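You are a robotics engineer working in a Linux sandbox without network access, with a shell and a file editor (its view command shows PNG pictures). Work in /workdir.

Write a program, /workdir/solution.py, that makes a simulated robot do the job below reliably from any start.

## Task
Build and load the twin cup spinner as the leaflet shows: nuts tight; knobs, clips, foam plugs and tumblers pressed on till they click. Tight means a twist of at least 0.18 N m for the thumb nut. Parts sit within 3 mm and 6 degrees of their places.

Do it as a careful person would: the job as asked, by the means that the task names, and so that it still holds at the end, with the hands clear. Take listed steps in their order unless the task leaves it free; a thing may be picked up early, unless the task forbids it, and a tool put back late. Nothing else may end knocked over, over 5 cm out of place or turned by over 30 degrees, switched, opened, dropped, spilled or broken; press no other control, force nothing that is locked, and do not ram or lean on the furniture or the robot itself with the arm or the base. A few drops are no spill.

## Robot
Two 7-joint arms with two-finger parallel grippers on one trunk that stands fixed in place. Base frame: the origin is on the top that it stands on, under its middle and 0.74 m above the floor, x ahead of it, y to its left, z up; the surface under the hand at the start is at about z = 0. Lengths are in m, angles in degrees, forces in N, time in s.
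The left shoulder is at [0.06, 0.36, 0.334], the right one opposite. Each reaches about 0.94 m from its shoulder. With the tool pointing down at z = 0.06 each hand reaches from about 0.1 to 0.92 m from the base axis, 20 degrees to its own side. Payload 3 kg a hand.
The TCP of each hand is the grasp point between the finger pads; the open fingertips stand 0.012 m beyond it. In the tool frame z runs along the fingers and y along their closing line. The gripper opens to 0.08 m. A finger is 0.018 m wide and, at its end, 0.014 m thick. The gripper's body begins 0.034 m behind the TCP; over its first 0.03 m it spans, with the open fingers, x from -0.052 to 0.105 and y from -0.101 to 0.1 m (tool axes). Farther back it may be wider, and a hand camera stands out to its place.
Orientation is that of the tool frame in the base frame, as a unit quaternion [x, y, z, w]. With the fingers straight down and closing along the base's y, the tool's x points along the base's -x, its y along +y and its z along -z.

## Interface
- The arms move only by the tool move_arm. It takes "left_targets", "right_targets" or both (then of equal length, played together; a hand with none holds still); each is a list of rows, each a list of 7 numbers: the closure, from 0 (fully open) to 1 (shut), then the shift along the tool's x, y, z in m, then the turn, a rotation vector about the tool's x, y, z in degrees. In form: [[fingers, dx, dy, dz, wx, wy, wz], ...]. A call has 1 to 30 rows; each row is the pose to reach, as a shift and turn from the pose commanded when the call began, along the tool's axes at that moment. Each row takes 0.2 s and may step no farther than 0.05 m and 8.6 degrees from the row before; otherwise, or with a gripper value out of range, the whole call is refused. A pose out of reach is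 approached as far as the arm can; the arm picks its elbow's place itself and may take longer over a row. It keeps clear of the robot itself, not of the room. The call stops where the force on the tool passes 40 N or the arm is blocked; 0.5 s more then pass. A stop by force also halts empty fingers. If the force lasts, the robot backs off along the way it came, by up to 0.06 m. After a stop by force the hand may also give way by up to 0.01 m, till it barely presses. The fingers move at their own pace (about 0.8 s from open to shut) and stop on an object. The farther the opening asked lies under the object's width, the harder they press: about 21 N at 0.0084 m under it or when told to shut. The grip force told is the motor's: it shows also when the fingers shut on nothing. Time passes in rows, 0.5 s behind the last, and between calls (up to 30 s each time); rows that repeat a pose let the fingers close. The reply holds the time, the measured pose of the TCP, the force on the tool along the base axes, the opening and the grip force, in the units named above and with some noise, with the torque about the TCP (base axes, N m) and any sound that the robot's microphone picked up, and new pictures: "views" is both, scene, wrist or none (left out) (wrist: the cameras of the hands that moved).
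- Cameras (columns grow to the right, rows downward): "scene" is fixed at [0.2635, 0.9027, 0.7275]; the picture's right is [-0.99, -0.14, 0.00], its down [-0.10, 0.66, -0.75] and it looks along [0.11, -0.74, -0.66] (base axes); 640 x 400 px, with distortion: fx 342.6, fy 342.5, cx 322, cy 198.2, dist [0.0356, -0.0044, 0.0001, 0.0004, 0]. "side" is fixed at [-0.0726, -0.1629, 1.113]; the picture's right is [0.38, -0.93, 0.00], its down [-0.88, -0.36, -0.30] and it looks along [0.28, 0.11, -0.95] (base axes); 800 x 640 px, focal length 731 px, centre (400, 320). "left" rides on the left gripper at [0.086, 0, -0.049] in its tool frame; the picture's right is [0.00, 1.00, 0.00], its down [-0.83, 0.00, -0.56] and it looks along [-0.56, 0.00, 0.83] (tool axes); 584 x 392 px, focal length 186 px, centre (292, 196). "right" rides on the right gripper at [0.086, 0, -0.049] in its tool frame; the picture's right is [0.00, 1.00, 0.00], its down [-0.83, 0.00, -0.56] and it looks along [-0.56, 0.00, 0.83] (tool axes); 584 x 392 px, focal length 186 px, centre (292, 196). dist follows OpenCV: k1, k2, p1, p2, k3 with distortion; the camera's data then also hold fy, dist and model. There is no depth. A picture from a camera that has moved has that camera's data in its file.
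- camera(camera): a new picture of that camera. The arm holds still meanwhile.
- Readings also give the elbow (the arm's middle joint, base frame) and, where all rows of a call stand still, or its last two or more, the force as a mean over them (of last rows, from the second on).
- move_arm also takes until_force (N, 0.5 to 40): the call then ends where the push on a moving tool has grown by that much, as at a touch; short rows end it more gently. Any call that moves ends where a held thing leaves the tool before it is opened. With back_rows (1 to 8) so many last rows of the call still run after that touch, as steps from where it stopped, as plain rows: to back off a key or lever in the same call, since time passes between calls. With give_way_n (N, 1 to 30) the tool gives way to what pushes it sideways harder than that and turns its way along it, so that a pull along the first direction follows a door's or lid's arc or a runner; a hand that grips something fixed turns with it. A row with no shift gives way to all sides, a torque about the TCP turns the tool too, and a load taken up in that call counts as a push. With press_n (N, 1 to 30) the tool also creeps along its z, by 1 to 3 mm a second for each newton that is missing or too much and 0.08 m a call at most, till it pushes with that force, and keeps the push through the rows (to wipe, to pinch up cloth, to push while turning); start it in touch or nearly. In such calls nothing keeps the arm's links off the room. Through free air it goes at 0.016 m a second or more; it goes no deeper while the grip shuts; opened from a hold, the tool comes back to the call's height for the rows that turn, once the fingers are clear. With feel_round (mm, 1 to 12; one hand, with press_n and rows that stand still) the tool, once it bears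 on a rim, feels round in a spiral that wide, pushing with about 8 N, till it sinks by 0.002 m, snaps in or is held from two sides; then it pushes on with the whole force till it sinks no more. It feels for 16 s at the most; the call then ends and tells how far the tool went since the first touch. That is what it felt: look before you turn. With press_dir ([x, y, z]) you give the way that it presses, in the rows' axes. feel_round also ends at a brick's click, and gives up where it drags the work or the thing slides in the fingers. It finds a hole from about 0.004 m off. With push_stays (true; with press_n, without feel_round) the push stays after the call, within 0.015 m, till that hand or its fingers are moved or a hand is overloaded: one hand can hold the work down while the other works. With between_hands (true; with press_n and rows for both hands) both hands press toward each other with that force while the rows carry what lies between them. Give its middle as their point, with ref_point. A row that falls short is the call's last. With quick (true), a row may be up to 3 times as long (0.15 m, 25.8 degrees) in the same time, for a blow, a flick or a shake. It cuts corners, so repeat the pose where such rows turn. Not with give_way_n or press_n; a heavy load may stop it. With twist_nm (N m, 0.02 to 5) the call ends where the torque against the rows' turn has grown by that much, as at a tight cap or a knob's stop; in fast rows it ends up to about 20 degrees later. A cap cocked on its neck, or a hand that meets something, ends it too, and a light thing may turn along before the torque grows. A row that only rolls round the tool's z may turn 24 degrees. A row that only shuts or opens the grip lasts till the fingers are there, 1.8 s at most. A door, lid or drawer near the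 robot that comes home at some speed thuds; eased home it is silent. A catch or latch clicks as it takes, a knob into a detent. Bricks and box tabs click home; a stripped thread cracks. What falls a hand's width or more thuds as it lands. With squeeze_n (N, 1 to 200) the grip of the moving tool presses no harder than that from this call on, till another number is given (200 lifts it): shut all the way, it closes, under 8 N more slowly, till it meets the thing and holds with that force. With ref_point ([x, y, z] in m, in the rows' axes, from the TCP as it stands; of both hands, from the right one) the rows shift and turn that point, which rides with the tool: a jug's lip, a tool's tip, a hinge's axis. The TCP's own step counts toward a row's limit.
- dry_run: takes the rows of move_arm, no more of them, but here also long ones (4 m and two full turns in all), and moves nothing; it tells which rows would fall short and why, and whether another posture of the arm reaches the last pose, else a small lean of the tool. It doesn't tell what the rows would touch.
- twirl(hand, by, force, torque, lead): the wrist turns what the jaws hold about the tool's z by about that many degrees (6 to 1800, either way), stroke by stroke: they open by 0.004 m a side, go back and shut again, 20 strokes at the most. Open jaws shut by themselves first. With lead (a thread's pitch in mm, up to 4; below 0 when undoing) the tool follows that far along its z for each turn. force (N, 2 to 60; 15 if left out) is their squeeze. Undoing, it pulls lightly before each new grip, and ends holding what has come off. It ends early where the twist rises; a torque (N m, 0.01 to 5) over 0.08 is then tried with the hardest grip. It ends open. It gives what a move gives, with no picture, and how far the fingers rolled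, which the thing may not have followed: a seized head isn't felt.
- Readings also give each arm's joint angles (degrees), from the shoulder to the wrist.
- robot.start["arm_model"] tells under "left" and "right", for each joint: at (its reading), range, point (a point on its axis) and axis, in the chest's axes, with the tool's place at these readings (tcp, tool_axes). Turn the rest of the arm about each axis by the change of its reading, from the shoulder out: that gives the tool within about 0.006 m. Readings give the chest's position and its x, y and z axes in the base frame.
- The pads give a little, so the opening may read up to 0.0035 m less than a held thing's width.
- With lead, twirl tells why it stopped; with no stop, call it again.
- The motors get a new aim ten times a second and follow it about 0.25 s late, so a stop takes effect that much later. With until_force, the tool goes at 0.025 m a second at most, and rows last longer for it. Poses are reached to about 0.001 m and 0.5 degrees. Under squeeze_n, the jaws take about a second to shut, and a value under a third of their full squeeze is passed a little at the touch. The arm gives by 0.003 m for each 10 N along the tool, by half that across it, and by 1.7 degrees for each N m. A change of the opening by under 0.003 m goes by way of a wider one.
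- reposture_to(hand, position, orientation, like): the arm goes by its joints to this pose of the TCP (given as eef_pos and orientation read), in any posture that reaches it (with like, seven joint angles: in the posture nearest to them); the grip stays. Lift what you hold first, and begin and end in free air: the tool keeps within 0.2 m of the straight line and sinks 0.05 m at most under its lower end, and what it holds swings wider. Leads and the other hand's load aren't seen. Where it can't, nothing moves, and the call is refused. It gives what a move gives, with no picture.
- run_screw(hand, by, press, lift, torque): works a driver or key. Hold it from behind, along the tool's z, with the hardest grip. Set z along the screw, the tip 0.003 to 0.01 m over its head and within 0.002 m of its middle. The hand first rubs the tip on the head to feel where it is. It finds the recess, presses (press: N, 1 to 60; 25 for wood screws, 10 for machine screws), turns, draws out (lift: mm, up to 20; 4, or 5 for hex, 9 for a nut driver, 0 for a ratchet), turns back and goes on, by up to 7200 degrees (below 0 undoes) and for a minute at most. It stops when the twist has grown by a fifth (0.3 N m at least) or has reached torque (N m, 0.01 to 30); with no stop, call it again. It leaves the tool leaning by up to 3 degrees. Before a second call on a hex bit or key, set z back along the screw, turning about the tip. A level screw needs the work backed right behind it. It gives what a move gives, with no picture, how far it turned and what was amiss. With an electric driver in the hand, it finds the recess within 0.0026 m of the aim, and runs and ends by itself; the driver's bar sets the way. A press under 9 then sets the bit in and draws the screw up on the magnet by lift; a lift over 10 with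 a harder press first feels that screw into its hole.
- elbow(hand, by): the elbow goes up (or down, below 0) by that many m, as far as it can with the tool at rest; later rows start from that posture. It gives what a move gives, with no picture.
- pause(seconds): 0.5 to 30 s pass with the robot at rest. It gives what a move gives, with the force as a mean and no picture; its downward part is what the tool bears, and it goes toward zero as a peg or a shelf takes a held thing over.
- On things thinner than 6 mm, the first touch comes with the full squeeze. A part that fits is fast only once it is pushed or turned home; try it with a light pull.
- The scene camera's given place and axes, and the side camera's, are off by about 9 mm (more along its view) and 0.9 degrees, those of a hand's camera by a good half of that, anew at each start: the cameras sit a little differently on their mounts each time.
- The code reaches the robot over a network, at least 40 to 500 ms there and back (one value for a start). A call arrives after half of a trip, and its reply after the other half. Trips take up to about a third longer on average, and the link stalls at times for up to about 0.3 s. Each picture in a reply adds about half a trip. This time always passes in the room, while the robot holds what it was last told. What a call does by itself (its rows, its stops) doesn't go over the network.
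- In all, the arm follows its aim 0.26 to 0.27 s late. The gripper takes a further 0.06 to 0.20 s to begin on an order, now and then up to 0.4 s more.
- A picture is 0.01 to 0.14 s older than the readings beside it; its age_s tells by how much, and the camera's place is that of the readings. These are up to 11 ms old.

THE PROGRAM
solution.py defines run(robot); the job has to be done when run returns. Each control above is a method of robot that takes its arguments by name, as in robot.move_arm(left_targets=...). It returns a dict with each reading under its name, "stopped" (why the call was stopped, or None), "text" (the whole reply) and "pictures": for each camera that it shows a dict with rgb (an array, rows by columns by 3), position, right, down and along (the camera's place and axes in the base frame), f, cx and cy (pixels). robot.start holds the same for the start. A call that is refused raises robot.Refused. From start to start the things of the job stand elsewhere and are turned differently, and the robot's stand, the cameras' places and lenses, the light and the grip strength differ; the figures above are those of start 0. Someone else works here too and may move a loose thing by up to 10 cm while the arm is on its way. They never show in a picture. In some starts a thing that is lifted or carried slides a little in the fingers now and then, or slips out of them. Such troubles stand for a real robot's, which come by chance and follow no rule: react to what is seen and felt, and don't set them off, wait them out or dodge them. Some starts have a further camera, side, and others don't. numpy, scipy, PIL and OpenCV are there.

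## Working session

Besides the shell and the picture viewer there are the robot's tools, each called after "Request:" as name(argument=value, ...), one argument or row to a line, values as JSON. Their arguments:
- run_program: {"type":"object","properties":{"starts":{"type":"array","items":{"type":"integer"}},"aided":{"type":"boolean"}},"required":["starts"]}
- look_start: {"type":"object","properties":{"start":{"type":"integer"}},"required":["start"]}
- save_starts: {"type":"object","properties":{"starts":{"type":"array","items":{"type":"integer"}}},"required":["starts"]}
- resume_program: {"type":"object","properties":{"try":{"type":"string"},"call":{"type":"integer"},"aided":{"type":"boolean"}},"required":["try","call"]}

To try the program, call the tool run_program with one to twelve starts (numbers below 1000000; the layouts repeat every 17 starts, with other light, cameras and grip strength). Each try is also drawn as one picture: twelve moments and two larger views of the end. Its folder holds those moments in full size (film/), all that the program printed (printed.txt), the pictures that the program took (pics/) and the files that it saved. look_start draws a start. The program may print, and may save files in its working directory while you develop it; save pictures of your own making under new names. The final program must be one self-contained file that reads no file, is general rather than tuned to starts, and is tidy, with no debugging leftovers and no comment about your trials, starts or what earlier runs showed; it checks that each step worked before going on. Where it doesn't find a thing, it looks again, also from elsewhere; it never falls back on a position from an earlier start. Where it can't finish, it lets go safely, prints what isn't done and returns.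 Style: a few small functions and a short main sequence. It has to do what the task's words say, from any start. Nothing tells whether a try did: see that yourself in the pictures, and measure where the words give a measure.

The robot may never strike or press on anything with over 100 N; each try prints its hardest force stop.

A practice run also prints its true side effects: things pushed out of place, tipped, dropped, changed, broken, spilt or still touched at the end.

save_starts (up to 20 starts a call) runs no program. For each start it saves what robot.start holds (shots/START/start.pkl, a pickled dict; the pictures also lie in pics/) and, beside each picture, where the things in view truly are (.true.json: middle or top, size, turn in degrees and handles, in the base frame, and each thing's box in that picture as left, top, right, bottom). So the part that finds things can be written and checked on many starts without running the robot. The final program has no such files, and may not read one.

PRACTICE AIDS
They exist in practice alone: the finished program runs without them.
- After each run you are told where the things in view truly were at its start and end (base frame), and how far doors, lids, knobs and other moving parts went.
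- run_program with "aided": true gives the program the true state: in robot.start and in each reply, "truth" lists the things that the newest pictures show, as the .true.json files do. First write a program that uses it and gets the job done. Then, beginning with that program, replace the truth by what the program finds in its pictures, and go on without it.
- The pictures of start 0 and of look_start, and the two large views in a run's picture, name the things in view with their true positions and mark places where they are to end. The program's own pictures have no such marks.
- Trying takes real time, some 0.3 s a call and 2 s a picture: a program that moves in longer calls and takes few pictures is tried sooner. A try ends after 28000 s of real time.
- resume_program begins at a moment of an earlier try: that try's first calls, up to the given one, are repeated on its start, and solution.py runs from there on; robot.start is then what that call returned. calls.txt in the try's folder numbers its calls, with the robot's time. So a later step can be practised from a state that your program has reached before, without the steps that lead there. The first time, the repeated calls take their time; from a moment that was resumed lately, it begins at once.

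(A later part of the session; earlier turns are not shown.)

```bash
cd /workdir && cat src/90_main.py dev/wrap.py dev/build.sh dev/lg.sh dev/off.py dev/sh.py dev/pfit.py dev/models.py dev/p1.py dev/pf.py
```

```text
# ---------------------------------------------------------------- the job

def plan_pick(cell, name, goal, entry):
    """Ways to take a loose part of a kind and to bring it to its goal, or else to a spot on the way there."""
    loose = [part for part in cell.parts if part.name == name and part.place is None]
    holds = usable_grasps(loose[0])
    sites = [(Site(cell, part, holds, part.pose), Site(cell, part, holds, goal, entry)) for part in loose]
    _, first, second = min((plan_move(cell, *pair) for pair in sites), key=lambda move: move[0])
    if first:
        return first, second, True
    detours = itertools.chain((plan_relay(cell, *pair) for pair in sites), (plan_aside(cell, part) for part in loose))
    for _, first, second in detours:
        if first:
            return first, second, False
    raise Trouble(f'no hand can bring the {name} to its place')


def plan_put(arm, goal=None, entry=None):
    """A way to bring the load, held as it is, to its goal, or else to a free spot."""
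    cell, part = arm.cell, arm.load
    holds = [Grasp(inv(arm.hold), arm.held_gap + 1, 0)]
    places = ((place, SET_DOWN) for place in free_places(cell, part, arm.pose[:3, 3]))
    for place, way_in in itertools.chain([(goal, entry)] if goal is not None else [], places):
        way = nearest(Site(cell, part, holds, place, way_in).ways(arm))
        if way:
            return way, place is goal
    raise Trouble(f'there is nowhere to put the {part.name}')


def recover(cell):
    """Gets the hands back to free air, and notes a load that is gone."""
    for arm in cell.arms:
        if arm.load and abs(arm.gap - arm.held_gap) > 4:
            arm.load.pose, arm.load.astray, arm.load = arm.pose @ arm.hold, True, None
        elif arm.trail and not arm.load and arm.read('grasp_force') > 5:
            arm.jaws(arm.gap + 8)
        back_out(arm)


def persist(cell, action, *arguments):
    """Does something, and tries again after a mishap."""
    for attempt in range(TRIES):
        try:
            recover(cell)
            for part in cell.parts:
                if part.astray:
                    seek(cell, part)
            return action(cell, *arguments)
        except Trouble as trouble:
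            if attempt == TRIES - 1:
                raise
            print('Trying again:', trouble)
            cell.failures += [] if cell.attempt is None else [cell.attempt]
        finally:
            cell.attempt = None


def install(cell, name, place):
    """Brings a part of a kind to a place on the plate, if need be by way of the bench, and returns it."""
    for _ in range(4):
        goal, entry = cell.plate.pose @ place, cell.plate.pose[:3, :3] @ KINDS[name].entry
        holder = next((arm for arm in cell.arms if arm.load), None)
        if holder:
            way, final = plan_put(holder, goal, entry)
        else:
            first, way, final = plan_pick(cell, name, goal, entry)
            take(cell, first)
        if final:
            mount(cell, way)
            return way.part
        set_down(cell, way)
    raise Trouble(f'the {name} cannot be turned the right way')


def withdraw(cell):
    """Sets down what a hand still holds, and takes both hands clear."""
    for arm in cell.arms:
        if arm.load:
            set_down(cell, plan_put(arm)[0])
    for arm in cell.arms:
        arm.park()


def run(robot):
    cell, steps = Cell(robot), leaflet_steps()
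    try:
        survey(cell)
        persist(cell, make_room, cell.plate.pose)
        while steps:
            part = persist(cell, install, *steps[0])
            if part.name == 'nut':
                persist(cell, tighten, part)
            del steps[0]
        print('The spinner is built and loaded.')
    except Trouble as trouble:
        print(f'Stopped: {trouble}. Not done:', ', '.join(name for name, _ in steps))
    try:
        recover(cell)
        withdraw(cell)
    except Trouble as trouble:
        print('The hands are not clear:', trouble)


# ================= development wrapper =================
import pickle, time, traceback, builtins, glob, resource
np.set_printoptions(precision=1, suppress=True, linewidth=200, legacy='1.25')
G = globals(); LOG = open('log.txt', 'w'); LOOKS = []; S = dict(calls=0, cell=None, step=0, troubles=[], truth=None)
def log(*a): builtins.print('%d %.0f' % (S['calls'], S['cell'].reading['clock'] if S['cell'] else 0), *a, file=LOG, flush=True)
def print(*a):
    log('PRINT', *a); S['troubles'].append('%d@%d ' % (S['step'], S['calls']) + ' '.join(map(str, a))[:150].replace('Trying again: the ', ''))
class Proxy:
    def __init__(s, r): s.r = r; s.start = r.start; s.Refused = r.Refused
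    def __getattr__(s, n):
        def f(**k):
            out = getattr(s.r, n)(**k); S['calls'] += 1; S['truth'] = out.get('truth') or S['truth']
            h = re.findall('heard:.*', out.get('text', ''))
            if h or out.get('stopped'): log('  ~', n, *h, str(out.get('stopped'))[:110])
            return out
        return f
def wrap(name, before=None, after=None):
    f = G[name]
    def g(*a, **k):
        c = before(*a, **k) if before else None
        try: out = f(*a, **k)
        except Trouble:
            if after and name in ('spot',): after(c, None, *a, **k)
            raise
        if after: after(c, out, *a, **k)
        return out
    G[name] = g
def dd(a, b): return '[%.1f %.1f %.1f/%.1f]' % (*(b - a)[:3, 3], turn_of(b @ inv(a))[2])
def tl(T): return int(round(np.degrees(np.arccos(np.clip(-T[2, 2], -1, 1))))) * (1 if T[2, 0] > 0 else -1)
def true_err(p):
    n = dict(arm='collar', plate='base plate').get(p.name.split()[-1], p.name.split()[-1]); c = p.centre
    t = [1000 * np.array(t['centre']) - c for t in S['truth'] or [] if n in t['name']]
    return 'true[%.1f %.1f %.1f]' % tuple(min(t, key=norm)) if t and min(map(norm, t)) < 110 else ''
def a_look(c, p, arm):
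    cell = arm.cell; LOOKS.append(dict(call=S['calls'], arm=arm.name, tool=arm.pose, gap=arm.gap, mount=arm.mount, q=arm.posture, plate=cell.plate.pose, load=arm.load and arm.load.name, hold=arm.hold,
        parts=[(t.name, t.pose, t.place is not None, t.astray, t is arm.load) for t in cell.parts]))
wrap('look', None, a_look)
def a_spot(c, o, cell, part, pic, *a):
    s = likeness(part, [pic], others(cell, part)); log('  spot', part.name, dd(c, part.pose), 'like', s and round(s, 2), 'fit', dd(*S['fit']), true_err(part))
wrap('spot', lambda cell, part, *a: part.pose, a_spot)
wrap('locate_plate', lambda cell, *a: cell.plate.pose, lambda c, o, cell, *a: log('  plate', dd(c, cell.plate.pose), 'fit', dd(*S['fit']), 'found %.2f' % S['found'], true_err(cell.plate)))
def a_fit(c, o, thing, *a, **k): S['found'] = o; S['fit'] = (c, thing.pose)
wrap('fit', lambda thing, *a, **k: thing.pose, a_fit)
def a_see(c, o, arm, pic, guess):
    p = arm.load; f = lambda a, b: np.r_[(apply(b, p.shape.centre) - apply(a, p.shape.centre))[0][::2], turn_of(b @ inv(a))[1]]
    q = Thing(p.name, p.shape, pic.tool @ arm.hold)
    log('  load abs', f(arm.hold, o), 'rel', f(guess, o), 'found %.2f' % S['found'], 'gap %.1f' % arm.gap, true_err(q))
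wrap('see_load', None, a_see)
wrap('check_hold', lambda arm, pic: arm.hold, lambda c, o, arm, pic: c is not arm.hold and print('slid', arm.load.name))
def a_push(c, o, arm, d, f, seat, **k):
    e = (seat - arm.pose)[:3, 3]; R = S['cell'].plate.pose[:3, :3]
    log('  push', f, k or '', 'left %.1f' % (e @ d), 'side', (e - d * (e @ d)) @ R, 'F', arm.read('force') @ R, 'T', (100 * arm.read('torque') @ R).round(), 'CLICK' if o else '')
wrap('push', None, a_push)
def wy(w): return '%s %s cost %d tilt %d gap %d width %d at %s' % (w.part.name, w.arm.name, w.cost, tl(w.path[0]), w.gap, w.grasp.width, w.grasp.tool[:3, 3])
wrap('take', lambda cell, w: log('take', wy(w)), lambda c, o, cell, w: log('  taken gap %.1f' % w.arm.gap, 'grip', w.arm.read('grasp_force'), 'F', w.arm.read('force'), 'slid', (w.arm.hold @ w.grasp.tool)[:3, 3]))
wrap('mount', lambda cell, w, *a: log('mount', wy(w)), lambda c, o, cell, w, *a: log('  mounted'))
wrap('set_down', lambda cell, w: log('set_down', wy(w), w.place[:3, 3]))
wrap('plan_strokes', None, lambda c, o, *a: log('strokes', wy(o[0]), 'sweep', o[1]))
wrap('stroke', None, lambda c, o, arm, *a: LOG.write('[%.2f %.1f F%.0f]' % (o, arm.gap, norm(arm.read('force')))))
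wrap('seek', lambda cell, p: log('seek', p.name, p.centre), lambda c, o, cell, p: log('  found', p.centre, turn_of(p.pose), true_err(p)))
wrap('find_walls', None, lambda c, o, cell, *a: log('walls', cell.room['back'].pose[0, 3].round(), cell.room['side'].pose[1, 3].round()))
wrap('find_plate', None, lambda c, o, cell: log('plate', cell.plate.pose[:2, 3], turn_of(cell.plate.pose), true_err(cell.plate)))
wrap('calibrate', None, lambda c, o, cell, p: log('calibrated', len(p), cell.plate.pose[:3, 3], turn_of(cell.plate.pose), true_err(cell.plate), *[np.r_[(inv(CAMERA) @ a.mount)[:3, 3], turn_of(inv(CAMERA) @ a.mount)] for a in cell.arms]))
wrap('search', None, lambda c, o, shape, *a, **k: o and log('<%s %s>' % (next((n for n, v in KINDS.items() if v.shape is shape), ''), ' '.join('%.2f' % t.score for t in o))))
wrap('drag_plate', lambda cell, w, goal: log('drag', wy(w), dd(cell.plate.pose, goal)))
def state(cell):
    return dict(calls=S['calls'], step=S['step'], clock=cell.reading['clock'], start={k: v for k, v in S['start'].items() if k not in ('pictures', 'truth')}, plate=cell.plate.pose,
        room={k: (t.name, t.pose) for k, t in cell.room.items()}, parts=[(p.name, p.pose, p.place, p.astray) for p in cell.parts], arms=[(a.mount, a.home, a.closure, a.posture) for a in cell.arms])
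def b_persist(cell, action, *a):
    if action.__name__ == 'install': S['step'] += 1
    pickle.dump(state(cell), open('state_%02d%s.pkl' % (S['step'], 't' if action.__name__ == 'tighten' else ''), 'wb')); pickle.dump(LOOKS, open('looks.pkl', 'wb'))
    log('== step', S['step'], action.__name__, a[0] if a and isinstance(a[0], str) else '', 'cpu %.0f' % time.process_time())
    if S['step'] > STOP: raise KeyboardInterrupt
wrap('persist', b_persist)
def restore(cell, st):
    cell.plate.pose = st['plate']; shapes = dict(wall=Shape(Solid((8, 2000), 2000, (0, 2000))), leaflet=LEAFLET_STAND, rack=RACK)
    cell.room = {k: Thing(n, shapes[n], p) for k, (n, p) in st['room'].items()}; cell.parts = [Part(p[0]) for p in st['parts']]
    for p, (_, *v) in zip(cell.parts, st['parts']): p.pose, p.place, p.astray = v
    for a, v in zip(cell.arms, st['arms']): a.mount, a.home, a.closure = v[:3]
final_run = run
def run(robot):
    proxy = Proxy(robot); S['start'] = robot.start; init = Cell.__init__
    if RESUME:
        st = pickle.load(open('/workdir/runs/%s/state_%s.pkl' % RESUME, 'rb')); S['start'] = st['start']; proxy.start = {**st['start'], **robot.start}
        builtins.print('resumed, posture off by', [abs(v[3] - robot.start[h + '_joint angles']).max().round() for v, h in zip(st['arms'], ('left', 'right')) if len(v) > 3])
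        skip = max(st['step'] - 1, 0); S['calls'], S['step'] = st['calls'], skip; steps = leaflet_steps()
        def resumed(cell):
            restore(cell, st); G['leaflet_steps'] = lambda: steps
            if RESUME[1].endswith('t'):
                S['step'] += 1; persist(cell, tighten, min((p for p in cell.parts if p.place is not None), key=lambda p: norm((p.place - steps[skip][1])[:3, 3]))); del steps[0]
            del steps[:skip]
        G['survey'] = resumed; G['leaflet_steps'] = lambda: steps
        if st['step']: G['make_room'] = lambda *a: None
    def cell_init(s, r): init(s, r); S['cell'] = s
    Cell.__init__ = cell_init
    try: final_run(proxy)
    except KeyboardInterrupt: pass
    except Exception: log(traceback.format_exc()); builtins.print(traceback.format_exc()[-500:])
    pickle.dump(LOOKS, open('looks.pkl', 'wb'))
    builtins.print('step', S['step'], 'cpu %.0f' % time.process_time(), 'MB %d' % (resource.getrusage(0).ru_maxrss / 1e3), '|', ' | '.join(S['troubles'])[-700:])
#!/bin/bash
# build.sh [stop step] [run state]  -> dev solution.py ; build.sh final -> plain
cd /workdir; cat src/*.py > solution.py
if [ "$1" != final ]; then
  echo "STOP = ${1:-99}" >> solution.py
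  if [ -n "$2" ]; then echo "RESUME = ('$2', '$3')" >> solution.py; python -c "
import pickle; s=pickle.load(open('runs/$2/state_$3.pkl','rb')); print('call', s['calls'], s['clock'])"; else echo "RESUME = None" >> solution.py; fi
  cat dev/wrap.py $EXTRA >> solution.py
fi
python -m py_compile solution.py
#!/bin/bash
# lg.sh run from to [grep -v pattern]
awk -v a=$2 -v b=$3 '{n=$1+0; if (n==0) n=last; last=n; if (n>=a && n<=b) print}' /workdir/runs/$1/log.txt | grep -v -E "${4:-^$}" | sed -E 's/ +/ /g; s/\[ /[/g; s/ \]/]/g; s/(\[[-0-9.]+ [0-9.]+ F[0-9]+\]){12}(\[.*\])((\[[-0-9.]+ [0-9.]+ F[0-9]+\]){6})/...\3/' | cut -c1-${W:-190}
"""offline helpers"""
import sys,glob,pickle,time,os
sys.path.insert(0,'/workdir/dev')
for f in sorted(glob.glob('/workdir/src/*.py')): exec(compile(open(f).read(),f,'exec'))
exec(open('/workdir/dev/fake.py').read())
import sv
from mont import mont
np.set_printoptions(precision=2,suppress=True,linewidth=170)
class Stub:
    def __init__(s,name): s.name=name; s.mount=CAMERA
def old_survey(k,cal=True):
    d=sv.load(k); arms={h:Stub(h) for h in('left','right')}; pics=[]
    for p in d['pics']:
        a=arms[p['hand']]; a.pose=p['tool']; a.gap=p['gap']; P=Picture(a,p); P.tag=p['tag']; pics.append(P)
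    if cal and os.path.exists('/workdir/dev/cal.pkl'):
        c=pickle.load(open('/workdir/dev/cal.pkl','rb'))[k]
        for h in arms: arms[h].mount=c[h]
        d['plate']=c['plate']
    return d,arms,pics
SH={'spinner base plate':PLATE,'support bridge':BRIDGE,'spinner motor':MOTOR,'bearing saddle':SADDLE,'drip tray':TRAY,'pink collar arm':ARMS['pink'],'green collar arm':ARMS['green'],'speed knob':KNOB,'keeper clip':CLIP,'pink foam plug':PLUGS['pink'],'black skinny tumbler':TUMBLERS['black']}
def true_things(truth):
    out=[]
    for t in truth:
        n=t['name']; x,y,z=1000*np.array(t['centre']); yaw=t['yaw']
        if 'collar' in n: yaw+=90 if 'pink' in n else -90
        out.append(Thing(n,SH[n],pose((x,y,27 if 'collar' in n else 0),yaw*Z)))
    return out
def yaw_of(T): return np.degrees(np.arctan2(T[1,0],T[0,0]))
def draw(P,things,k=1,crop=None,hiders=(),size=300):
    uv=np.vstack([P.outline(t.shape,t.pose,hiders)[1] for t in things]); im=(255*(P.rgb/255.)**.75).astype('u1')
    if crop is not None:
        c=(uv.min(0)+uv.max(0))/2; k=size/((uv.max(0)-uv.min(0)).max()+crop); o=size/2-k*c; sz=(size,size)
    else: o=np.array([k/2-.5]*2); sz=(int(584*k),int(392*k))
    im=cv2.warpAffine(im,np.array([[k,0,o[0]],[0,k,o[1]]]),sz,flags=cv2.INTER_CUBIC)
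    for p in (uv*k+o).round().astype(int): cv2.circle(im,(int(p[0]),int(p[1])),0,(0,255,255),-1)
    return im
NAMES=dict(gplug='green plug',pplug='pink plug',btum='black tumbler',wtum='white tumbler',garm='green arm',parm='pink arm')
WALL={17:(-527,732),18:(-529,732),20:(-828,733),23:(-978,686),24:(-528,734),25:(-927,735),28:(-827,734),31:(-880,683),33:(-828,733)}
def offline_cell(k):
    r=Fake(k%17); cell=Cell(r); F=pickle.load(open(f'/workdir/dev/found{k}.pkl','rb'))
    side,back=WALL.get(k,(-1028,733)); cell.plate.pose=F[0][1]
    cell.room=dict(leaflet=Thing('leaflet',LEAFLET_STAND,F[1][1]),back=Thing('wall',Shape(Solid((back+10,2000),2000,(0,2000))),pose()),side=Thing('wall',Shape(Solid(2000,(-2000,side-10),(0,2000))),pose()))
    cell.parts=[Part(NAMES.get(n,n)) for n,p in F[2:]]
    for q,(n,p) in zip(cell.parts,F[2:]): q.pose=p; q.astray=False
    if k==28: [p for p in cell.parts if p.name=='saddle'][1].pose=pose((570,39,0),-66*Z)
    A=[p for p in cell.parts if 'arm' in p.name]; R=A[0].pose.copy(); R[:3,3]=(A[0].pose[:3,3]+A[1].pose[:3,3])/2*(1,1,0); cell.room['rack']=Thing('rack',RACK,R)
    cell.choose_homes()
    for a in cell.arms: r.put(a.name,a.home)
    cell.reading=r.state
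    return cell
def tilt(T): return int(np.degrees(np.arccos(np.clip(-T[2,2],-1,1)))+.5)*(1 if T[2,0]>0 else -1)
from PIL import Image
def run_looks(run):
    """pictures of a run, with stubs for arms"""
    L=pickle.load(open(f'/workdir/runs/{run}/looks.pkl','rb')); arms={h:Stub(h) for h in('left','right')}; out={}
    F=[f[:-4] for f in sorted(glob.glob(f'/workdir/runs/{run}/pics/*.png'),key=lambda f:int(os.path.basename(f).split('_')[0])) if not os.path.basename(f).startswith('000') and re.search('left|right',f[-10:])]
    if len(F)!=len(L): print('pics',len(F),'looks',len(L))
    for l,f in zip(L[::-1],F[::-1]) if len(F)>len(L) else zip(L,F):
        assert f.endswith(l['arm']),(f,l['arm'],l['call']); out[l['call']]=(l,f)
    class Lazy(dict):
        def __missing__(s,c):
            l,f=out[c]; j=json.load(open(f+'.json')); a=arms[l['arm']]; a.pose=l['tool']; a.gap=l['gap']
            j=dict(j); j['rgb']=np.array(Image.open(f+'.png').convert('RGB')); P=Picture(a,j); P.j=j; P.l=l; P.call=c; s[c]=P; return P
    for c,(l,f) in out.items(): arms[l['arm']].mount=l['mount']
    return Lazy(),arms,{c:v[0] for c,v in out.items()}
def mnt(a): return np.r_[(inv(CAMERA)@a.mount)[:3,3],turn_of(inv(CAMERA)@a.mount)]
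def parts_of(l):
    out=[]
    for n,p,placed,astray,held in l['parts']:
        q=Part(n); q.pose=p; q.astray=astray; q.held=held; q.place=np.eye(4) if placed else None; out.append(q)
    return out
class R0:
    class Refused(Exception): pass
def state_cell(run,name,layout):
    st=pickle.load(open(f'/workdir/runs/{run}/state_{name}.pkl','rb')); r=Fake(layout); r.start={**r.start,**st['start']}; r.state=dict(r.start); r.L={h:Linkage(r.start,h) for h in('left','right')}
    cell=Cell(r); cell.plate.pose=st['plate']; shapes=dict(wall=Shape(Solid((8,2000),2000,(0,2000))),leaflet=LEAFLET_STAND,rack=RACK)
    cell.room={k:Thing(n,shapes[n],p) for k,(n,p) in st['room'].items()}; cell.parts=[Part(p[0]) for p in st['parts']]
    for p,(_,*v) in zip(cell.parts,st['parts']): p.pose,p.place,p.astray=v
    for a,v in zip(cell.arms,st['arms']): a.mount,a.home,a.closure=v[:3]; r.put(a.name,v[3] if len(v)>3 else a.home)
    cell.reading=r.state
    return cell
"""sh.py run mode calls... : pictures with the load (mode l), a named part, or all (a) drawn"""
exec(open('/workdir/dev/off.py').read())
P,arms,L=run_looks(sys.argv[1]); mode=sys.argv[2]; ims=[]
for c in map(int,sys.argv[3:]):
    c=min(L,key=lambda k:abs(k-c)); l=L[c]; p=P[c]; parts=parts_of(l)
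    for q in parts:
        if q.held: q.pose=p.tool@l['hold']
    if mode=='l' and l['load']: im=draw(p,[q for q in parts if q.held],crop=70,size=400)
    elif mode in 'rl': im=(255*(p.rgb/255.)**.75).astype('u1')
    elif mode=='a': im=draw(p,[q for q in parts if not q.astray]+[Thing('p',PLATE,l['plate'])],1.4)
    else: im=draw(p,[min([q for q in parts if mode in q.name],key=lambda q:norm(q.centre-p.tool[:3,3]))],crop=90,size=400)
    im=np.ascontiguousarray(im); cv2.putText(im,'%d %s'%(c,l['arm'][0]),(3,14),0,.5,(255,255,0),1); ims.append(im)
mont(ims,'/workdir/v/a.png',dict(r=3,a=2).get(mode,4))
"""pfit.py name runs... : fits shape parameters to the close pictures of picks"""
exec(open('/workdir/dev/off.py').read())
from scipy.spatial import cKDTree
exec(open('/workdir/dev/models.py').read())
name=sys.argv[1]; make,p0=MODELS[name]; keys=list(p0); p=np.array([p0[k] for k in keys],float); groups=[]
for run in sys.argv[2:]:
    P,arms,L=run_looks(run); cs=list(L)
    for i,c in enumerate(cs):
        if L[c]['load'] and L[c]['load'].endswith(name) and not L[cs[i-1]]['load']:
            ps=parts_of(L[c]); q=next(t for t in ps if t.held); hid=[t for t in ps if not t.held and not t.astray]
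            groups+=[([P[cs[i-2]],P[cs[i-1]]],Thing(name,None,q.pose),hid),([P[c]],Thing(name,None,P[c].tool@L[c]['hold']),hid)]
            groups[-1][1].pose=raised(groups[-1][1].pose,q.pose[2,3]-groups[-1][1].pose[2,3])
print(len(groups)//2,'picks')
for it,reach in enumerate((6,5,4,3,3,2,2,2)):
    sh=make(**dict(zip(keys,p))); alt=[make(**dict(zip(keys,p+.3*e))) for e in np.eye(len(p))]; H=np.eye(len(p))*1.; g=np.array([p0[k] for k in keys])-p; F=[]
    for pics,t,hid in groups:
        t.shape=sh; F.append(fit(t,pics,(2,2,0,0,0,2),hid,(reach,))); J=[];r=[];W=[]
        for P in pics:
            pts,px,n=P.outline(sh,t.pose,hid)
            if len(pts)<8: continue
            o,w=P.edge_offsets(px,n,reach); cols=[]
            for a in alt:
                _,q,m=P.outline(a,t.pose,hid); d,j=cKDTree(np.c_[q,8*facing(m).real,8*facing(m).imag]).query(np.c_[px,8*facing(n).real,8*facing(n).imag]); e=((q[j]-px)*n).sum(1); cols.append(np.where((abs(e)<1.5)&(d<8),e,0)/.3)
            for M in (pose(.3*X),pose(.3*Y),turn_about(t.centre,.3*Z)): cols.append(((P.project(apply(M,pts))-px)*n).sum(1)/.3)
            J.append(np.array(cols).T); r.append(o); W.append(w/(1+(o*2.5/reach)**2))
        if not J: continue
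        J,r,W=np.vstack(J),np.concatenate(r),np.concatenate(W); A=J.T*W@J; b=J.T@(W*r); n=len(p); K=A[:n,n:]@inv(A[n:,n:]+.25*np.eye(3)); H+=A[:n,:n]-K@A[n:,:n]; g+=b[:n]-K@b[n:]
    p+=np.linalg.solve(H,g).clip(-1,1)
    if it in(0,7): print('found %.2f'%np.mean(F),dict(zip(keys,p.round(1).tolist())))
print('sd',(3/np.sqrt(np.diag(H))).round(1))
ims=[draw(pics[-1],[t],crop=30,size=390,hiders=hid) for pics,t,hid in groups if len(pics[-1].outline(t.shape,t.pose)[0])>8]; mont(ims[1::2][:4]+ims[::2][:4],f'/workdir/v/f_{name}.png',4)
MODELS=dict(
 nut=(lambda r0,h0,r,h: Shape(cylinder(r0,(0,h0)),cylinder(r,(h0,h),colour='red'),step=7.),dict(r0=9.5,h0=6,r=12.8,h=19.5)),
 motor=(lambda f0,f1,fw,ft,x0,x1,w,h,sx,sr,sh,cr,cx,cz: Shape(Solid((f0,f1),fw,(0,ft),colour='gold'),Solid((x0,x1),w,(ft,h),2,colour='gold'),cylinder(sr,(h,sh),at=(sx,0),colour='steel'),cylinder(cr,(x1,cx),0,(0,cz),'steel')),
   dict(f0=-62,f1=34,fw=24,ft=3,x0=-8,x1=36,w=23.5,h=85.5,sx=14,sr=3,sh=96,cr=13,cx=62,cz=61.5)),
 bridge=(lambda w,l,t,a0,a1,h0,b0,b1,h1,kw,k0,k1,h2: Shape(Solid(w,l,(0,t),colour='gold'),*(Solid(w,y,(t,h0),colour='gold') for y in mirrored((a0,a1))),*(Solid(w,y,(h0,h1),colour='gold') for y in mirrored((b0,b1))),*(Solid(kw,y,(h1,h2),colour='steel') for y in mirrored((k0,k1)))),
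   dict(w=12,l=83,t=3,a0=37,a1=83,h0=28,b0=42,b1=78,h1=34,kw=4,k0=52,k1=68,h2=42)),
 knob=(lambda r,h: Shape(cylinder(r,(0,h),colour='black'),step=7.),dict(r=10.6,h=18)),
 saddle=(lambda w,l,f,i,h: Shape(Solid(w,l,(0,f),colour='white'),*(Solid(w,y,(f,h),colour='white') for y in mirrored((i,l))),step=8.),dict(w=12,l=18,f=14.5,i=11.5,h=30)),
 clip=(lambda w,l,f,i,h: Shape(Solid(w,l,(f,h),colour='black'),*(Solid(w,y,(0,f),colour='black') for y in mirrored((i,l))),step=8.),dict(w=12,l=23,f=46,i=19,h=53)),
 tray=(lambda l,w,t,h: Shape(Solid(l-1,w-1,(0,2),colour='blue'),*(Solid(l-4,y,(0,h),colour='blue') for y in mirrored((w-t,w))),*(Solid(x,w-4,(0,h),colour='blue') for x in mirrored((l-t,l)))),dict(l=70,w=27,t=2.5,h=16)),
 arm=(lambda s0,s,p0,p1,r,c0,c1,cr: Shape(Solid((s0,p0),s,s,colour='steel'),cylinder(r,(p0,p1),0,colour='white'),cylinder(cr,(c0,c1),0,colour='green')),dict(s0=-85,s=6,p0=-63,p1=85,r=11,c0=10.5,c1=18.5,cr=15)),
 plug=(lambda r,h: Shape(cylinder(r,(0,h),colour='green'),step=12.),dict(r=23,h=126)),
 tumbler=(lambda r,h: Shape(cylinder(r,(0,h),colour='white'),step=12.),dict(r=26.5,h=130)))
exec(open('/workdir/dev/off.py').read())
for k in eval(sys.argv[1]):
    cell=offline_cell(k); t0=time.time(); out=[]
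    def drag_plate(cell,way,goal): out.append('DRAG %s %d'%((goal-cell.plate.pose)[:2,3].round(),yaw_of(goal)-yaw_of(cell.plate.pose))); cell.plate.pose=goal
    if len(sys.argv)<3: make_room(cell,cell.plate.pose)
    fixed=[t for t in cell.obstacles(cell.plate,*cell.parts) if t.name!='bench']; staying=[p for p in cell.parts if p.name not in('motor','bridge','nut')]
    if len(sys.argv)>2: sp=apply(cell.plate.pose,hand_space()); print(clearance(sp,fixed).round(),clearance(sp[[0,1,2,6,7,8]],staying).round())
    for name,place in leaflet_steps():
        goal=cell.plate.pose@place; entry=cell.plate.pose[:3,:3]@KINDS[name].entry; n=name.split()[-1][:3]
        for _ in range(4):
            try: a,b,final=plan_pick(cell,name,goal,entry)
            except Trouble: out.append(n+' NONE'); p=[p for p in cell.parts if p.name==name and p.place is None][0]; break
            p=a.part; p.pose=b.place; out.append('%s %s%d %d/%d%s'%(p.name.split()[-1][:3],a.arm.name[0],a.cost+b.cost,tilt(a.path[0]),tilt(b.path[0]),'' if final else ' REL'))
            if final: break
        p.pose=goal; p.place=place
        if name=='nut':
            try: w,s=plan_strokes(cell,p,pose(-6.7*Z)@goal); out[-1]+=' s%d %s%d %d'%(s,w.arm.name[0],w.cost,tilt(w.path[0]))
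            except Trouble: out[-1]+=' NOSTROKE'
    print(k,round(time.time()-t0),'|'.join(out),flush=True)
import sys,re
for l in sys.stdin:
    P=l.strip().split('|'); print(P[0],[p for p in P[1:] if 'NO' in p or 'REL' in p or re.search(r's(15|30)|[lr](1[6-9]|[23]\d)\d',p)] if len(P)>5 else '')
```

```bash
cd /workdir && ls runs | tail -12; ls runs/025* | head -30; grep -h -o -i "refus.*" runs/025*/calls.txt | cut -c1-220 | sort | uniq -c | sort -rn | head; df -h . | tail -1; du -sh runs
```

```text
022_start18
022_start20
022_start22
023_start18
024_start18
025_start18
025_start20
025_start21
025_start27
026_start18
027_start18
028_start18
runs/025_start18:
calls.txt
film
film.png
log.txt
looks.pkl
pics
printed.txt
solution.py
state_00.pkl
state_01.pkl
state_02.pkl
state_03.pkl
state_04.pkl
state_04t.pkl

runs/025_start20:
calls.txt
film
film.png
log.txt
looks.pkl
pics
printed.txt
solution.py
state_00.pkl
state_01.pkl
state_02.pkl
state_03.pkl
state_04.pkl
/dev/vda        252G  2.2G   79G   3% /
654M	runs
```

```bash
cd /workdir; cat dev/fake.py
```

```text
"""kinematic stand-in for the robot, for offline planner tests"""
import pickle, json
class Fake:
    class Refused(Exception): pass
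    def __init__(s, k):
        s.start = pickle.load(open(f'/workdir/shots/{k}/start.pkl', 'rb')); s.state = dict(s.start)
        seen = {}
        for c in ('scene', 'side', 'left', 'right'):
            j = json.load(open(f'/workdir/shots/{k}/pics/000_{c}.true.json')); j = j['things'] if isinstance(j, dict) else j
            for t in j: seen[(t['name'], tuple(t['centre']))] = t
        s.start['truth'] = list(seen.values()); s.L = {h: Linkage(s.start, h) for h in ('left', 'right')}; s.calls = 0
    def put(s, h, q):
        T = s.L[h].forward(q[None])[0][0]; s.state = dict(s.state); s.calls += 1
        s.state['clock'] += .8 + abs(q - s.state[h + '_joint angles']).max() / 42
        s.state.update({h + '_joint angles': q.tolist(), h + '_eef_pos': (T[:3, 3] / 1e3).tolist(), h + '_orientation': Rotation.from_matrix(T[:3, :3]).as_quat().tolist()})
        return s.state
    def reposture_to(s, hand, position, orientation, like): return s.put(hand, np.array(like))
    def camera(s, camera): return dict(pictures=s.start['pictures'])
```

```bash
cd /workdir && wc -l runs/025_start21/calls.txt; tail -3 runs/025_start21/calls.txt | cut -c1-300; grep -n -v -E "reposture" runs/025_start21/calls.txt | tail -2 | cut -c1-200; tail -22 runs/025_start21/log.txt | cut -c1-200 | head -12; grep -E "^[0-9]+ [0-9]+ (PRINT|take|mount|set_down|==)" runs/025_start21/log.txt | tail -8 | cut -c1-200
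```

```text
1363 runs/025_start21/calls.txt
1361 1973.5 s move_arm
1362 1974.6 s move_arm
1363 1975.8 s move_arm
1362:1362 1974.6 s move_arm
1363:1363 1975.8 s move_arm
                   ~~~~~~~~~~~~~~~~~~~~~~~~~~~~^^^^^^^^^^^^^
  File "solution.py", line 1662, in f
    out = getattr(s.r, n)(**k); S['calls'] += 1; S['truth'] = out.get('truth') or S['truth']
    ~~~~~~~~~^^^^^^^^^^^^^^^^^^^^^^^^^^^^^^^^^^^^^^^^^^^^^^^^^^^^^^^^^^^^^^^^^^^^^^^^^^^^^^^^^^^^
    for chunk in iterable:
                 ^^^^^^^^
    yield from _iterencode_dict(o, _current_indent_level)
305 710 PRINT Trying again: the way for the nut has changed
307 713 mount nut left cost 99 tilt 45 gap 33 width 26 at [-4.3 -0.  27.5]
319 730 == step 5 tighten  cpu 55
329 756 PRINT Trying again: the fingers missed the nut
335 773 PRINT Trying again: the fingers missed the nut
341 789 PRINT Trying again: the fingers missed the nut
347 805 PRINT Trying again: the fingers missed the nut
353 821 PRINT Trying again: the fingers missed the nut
```

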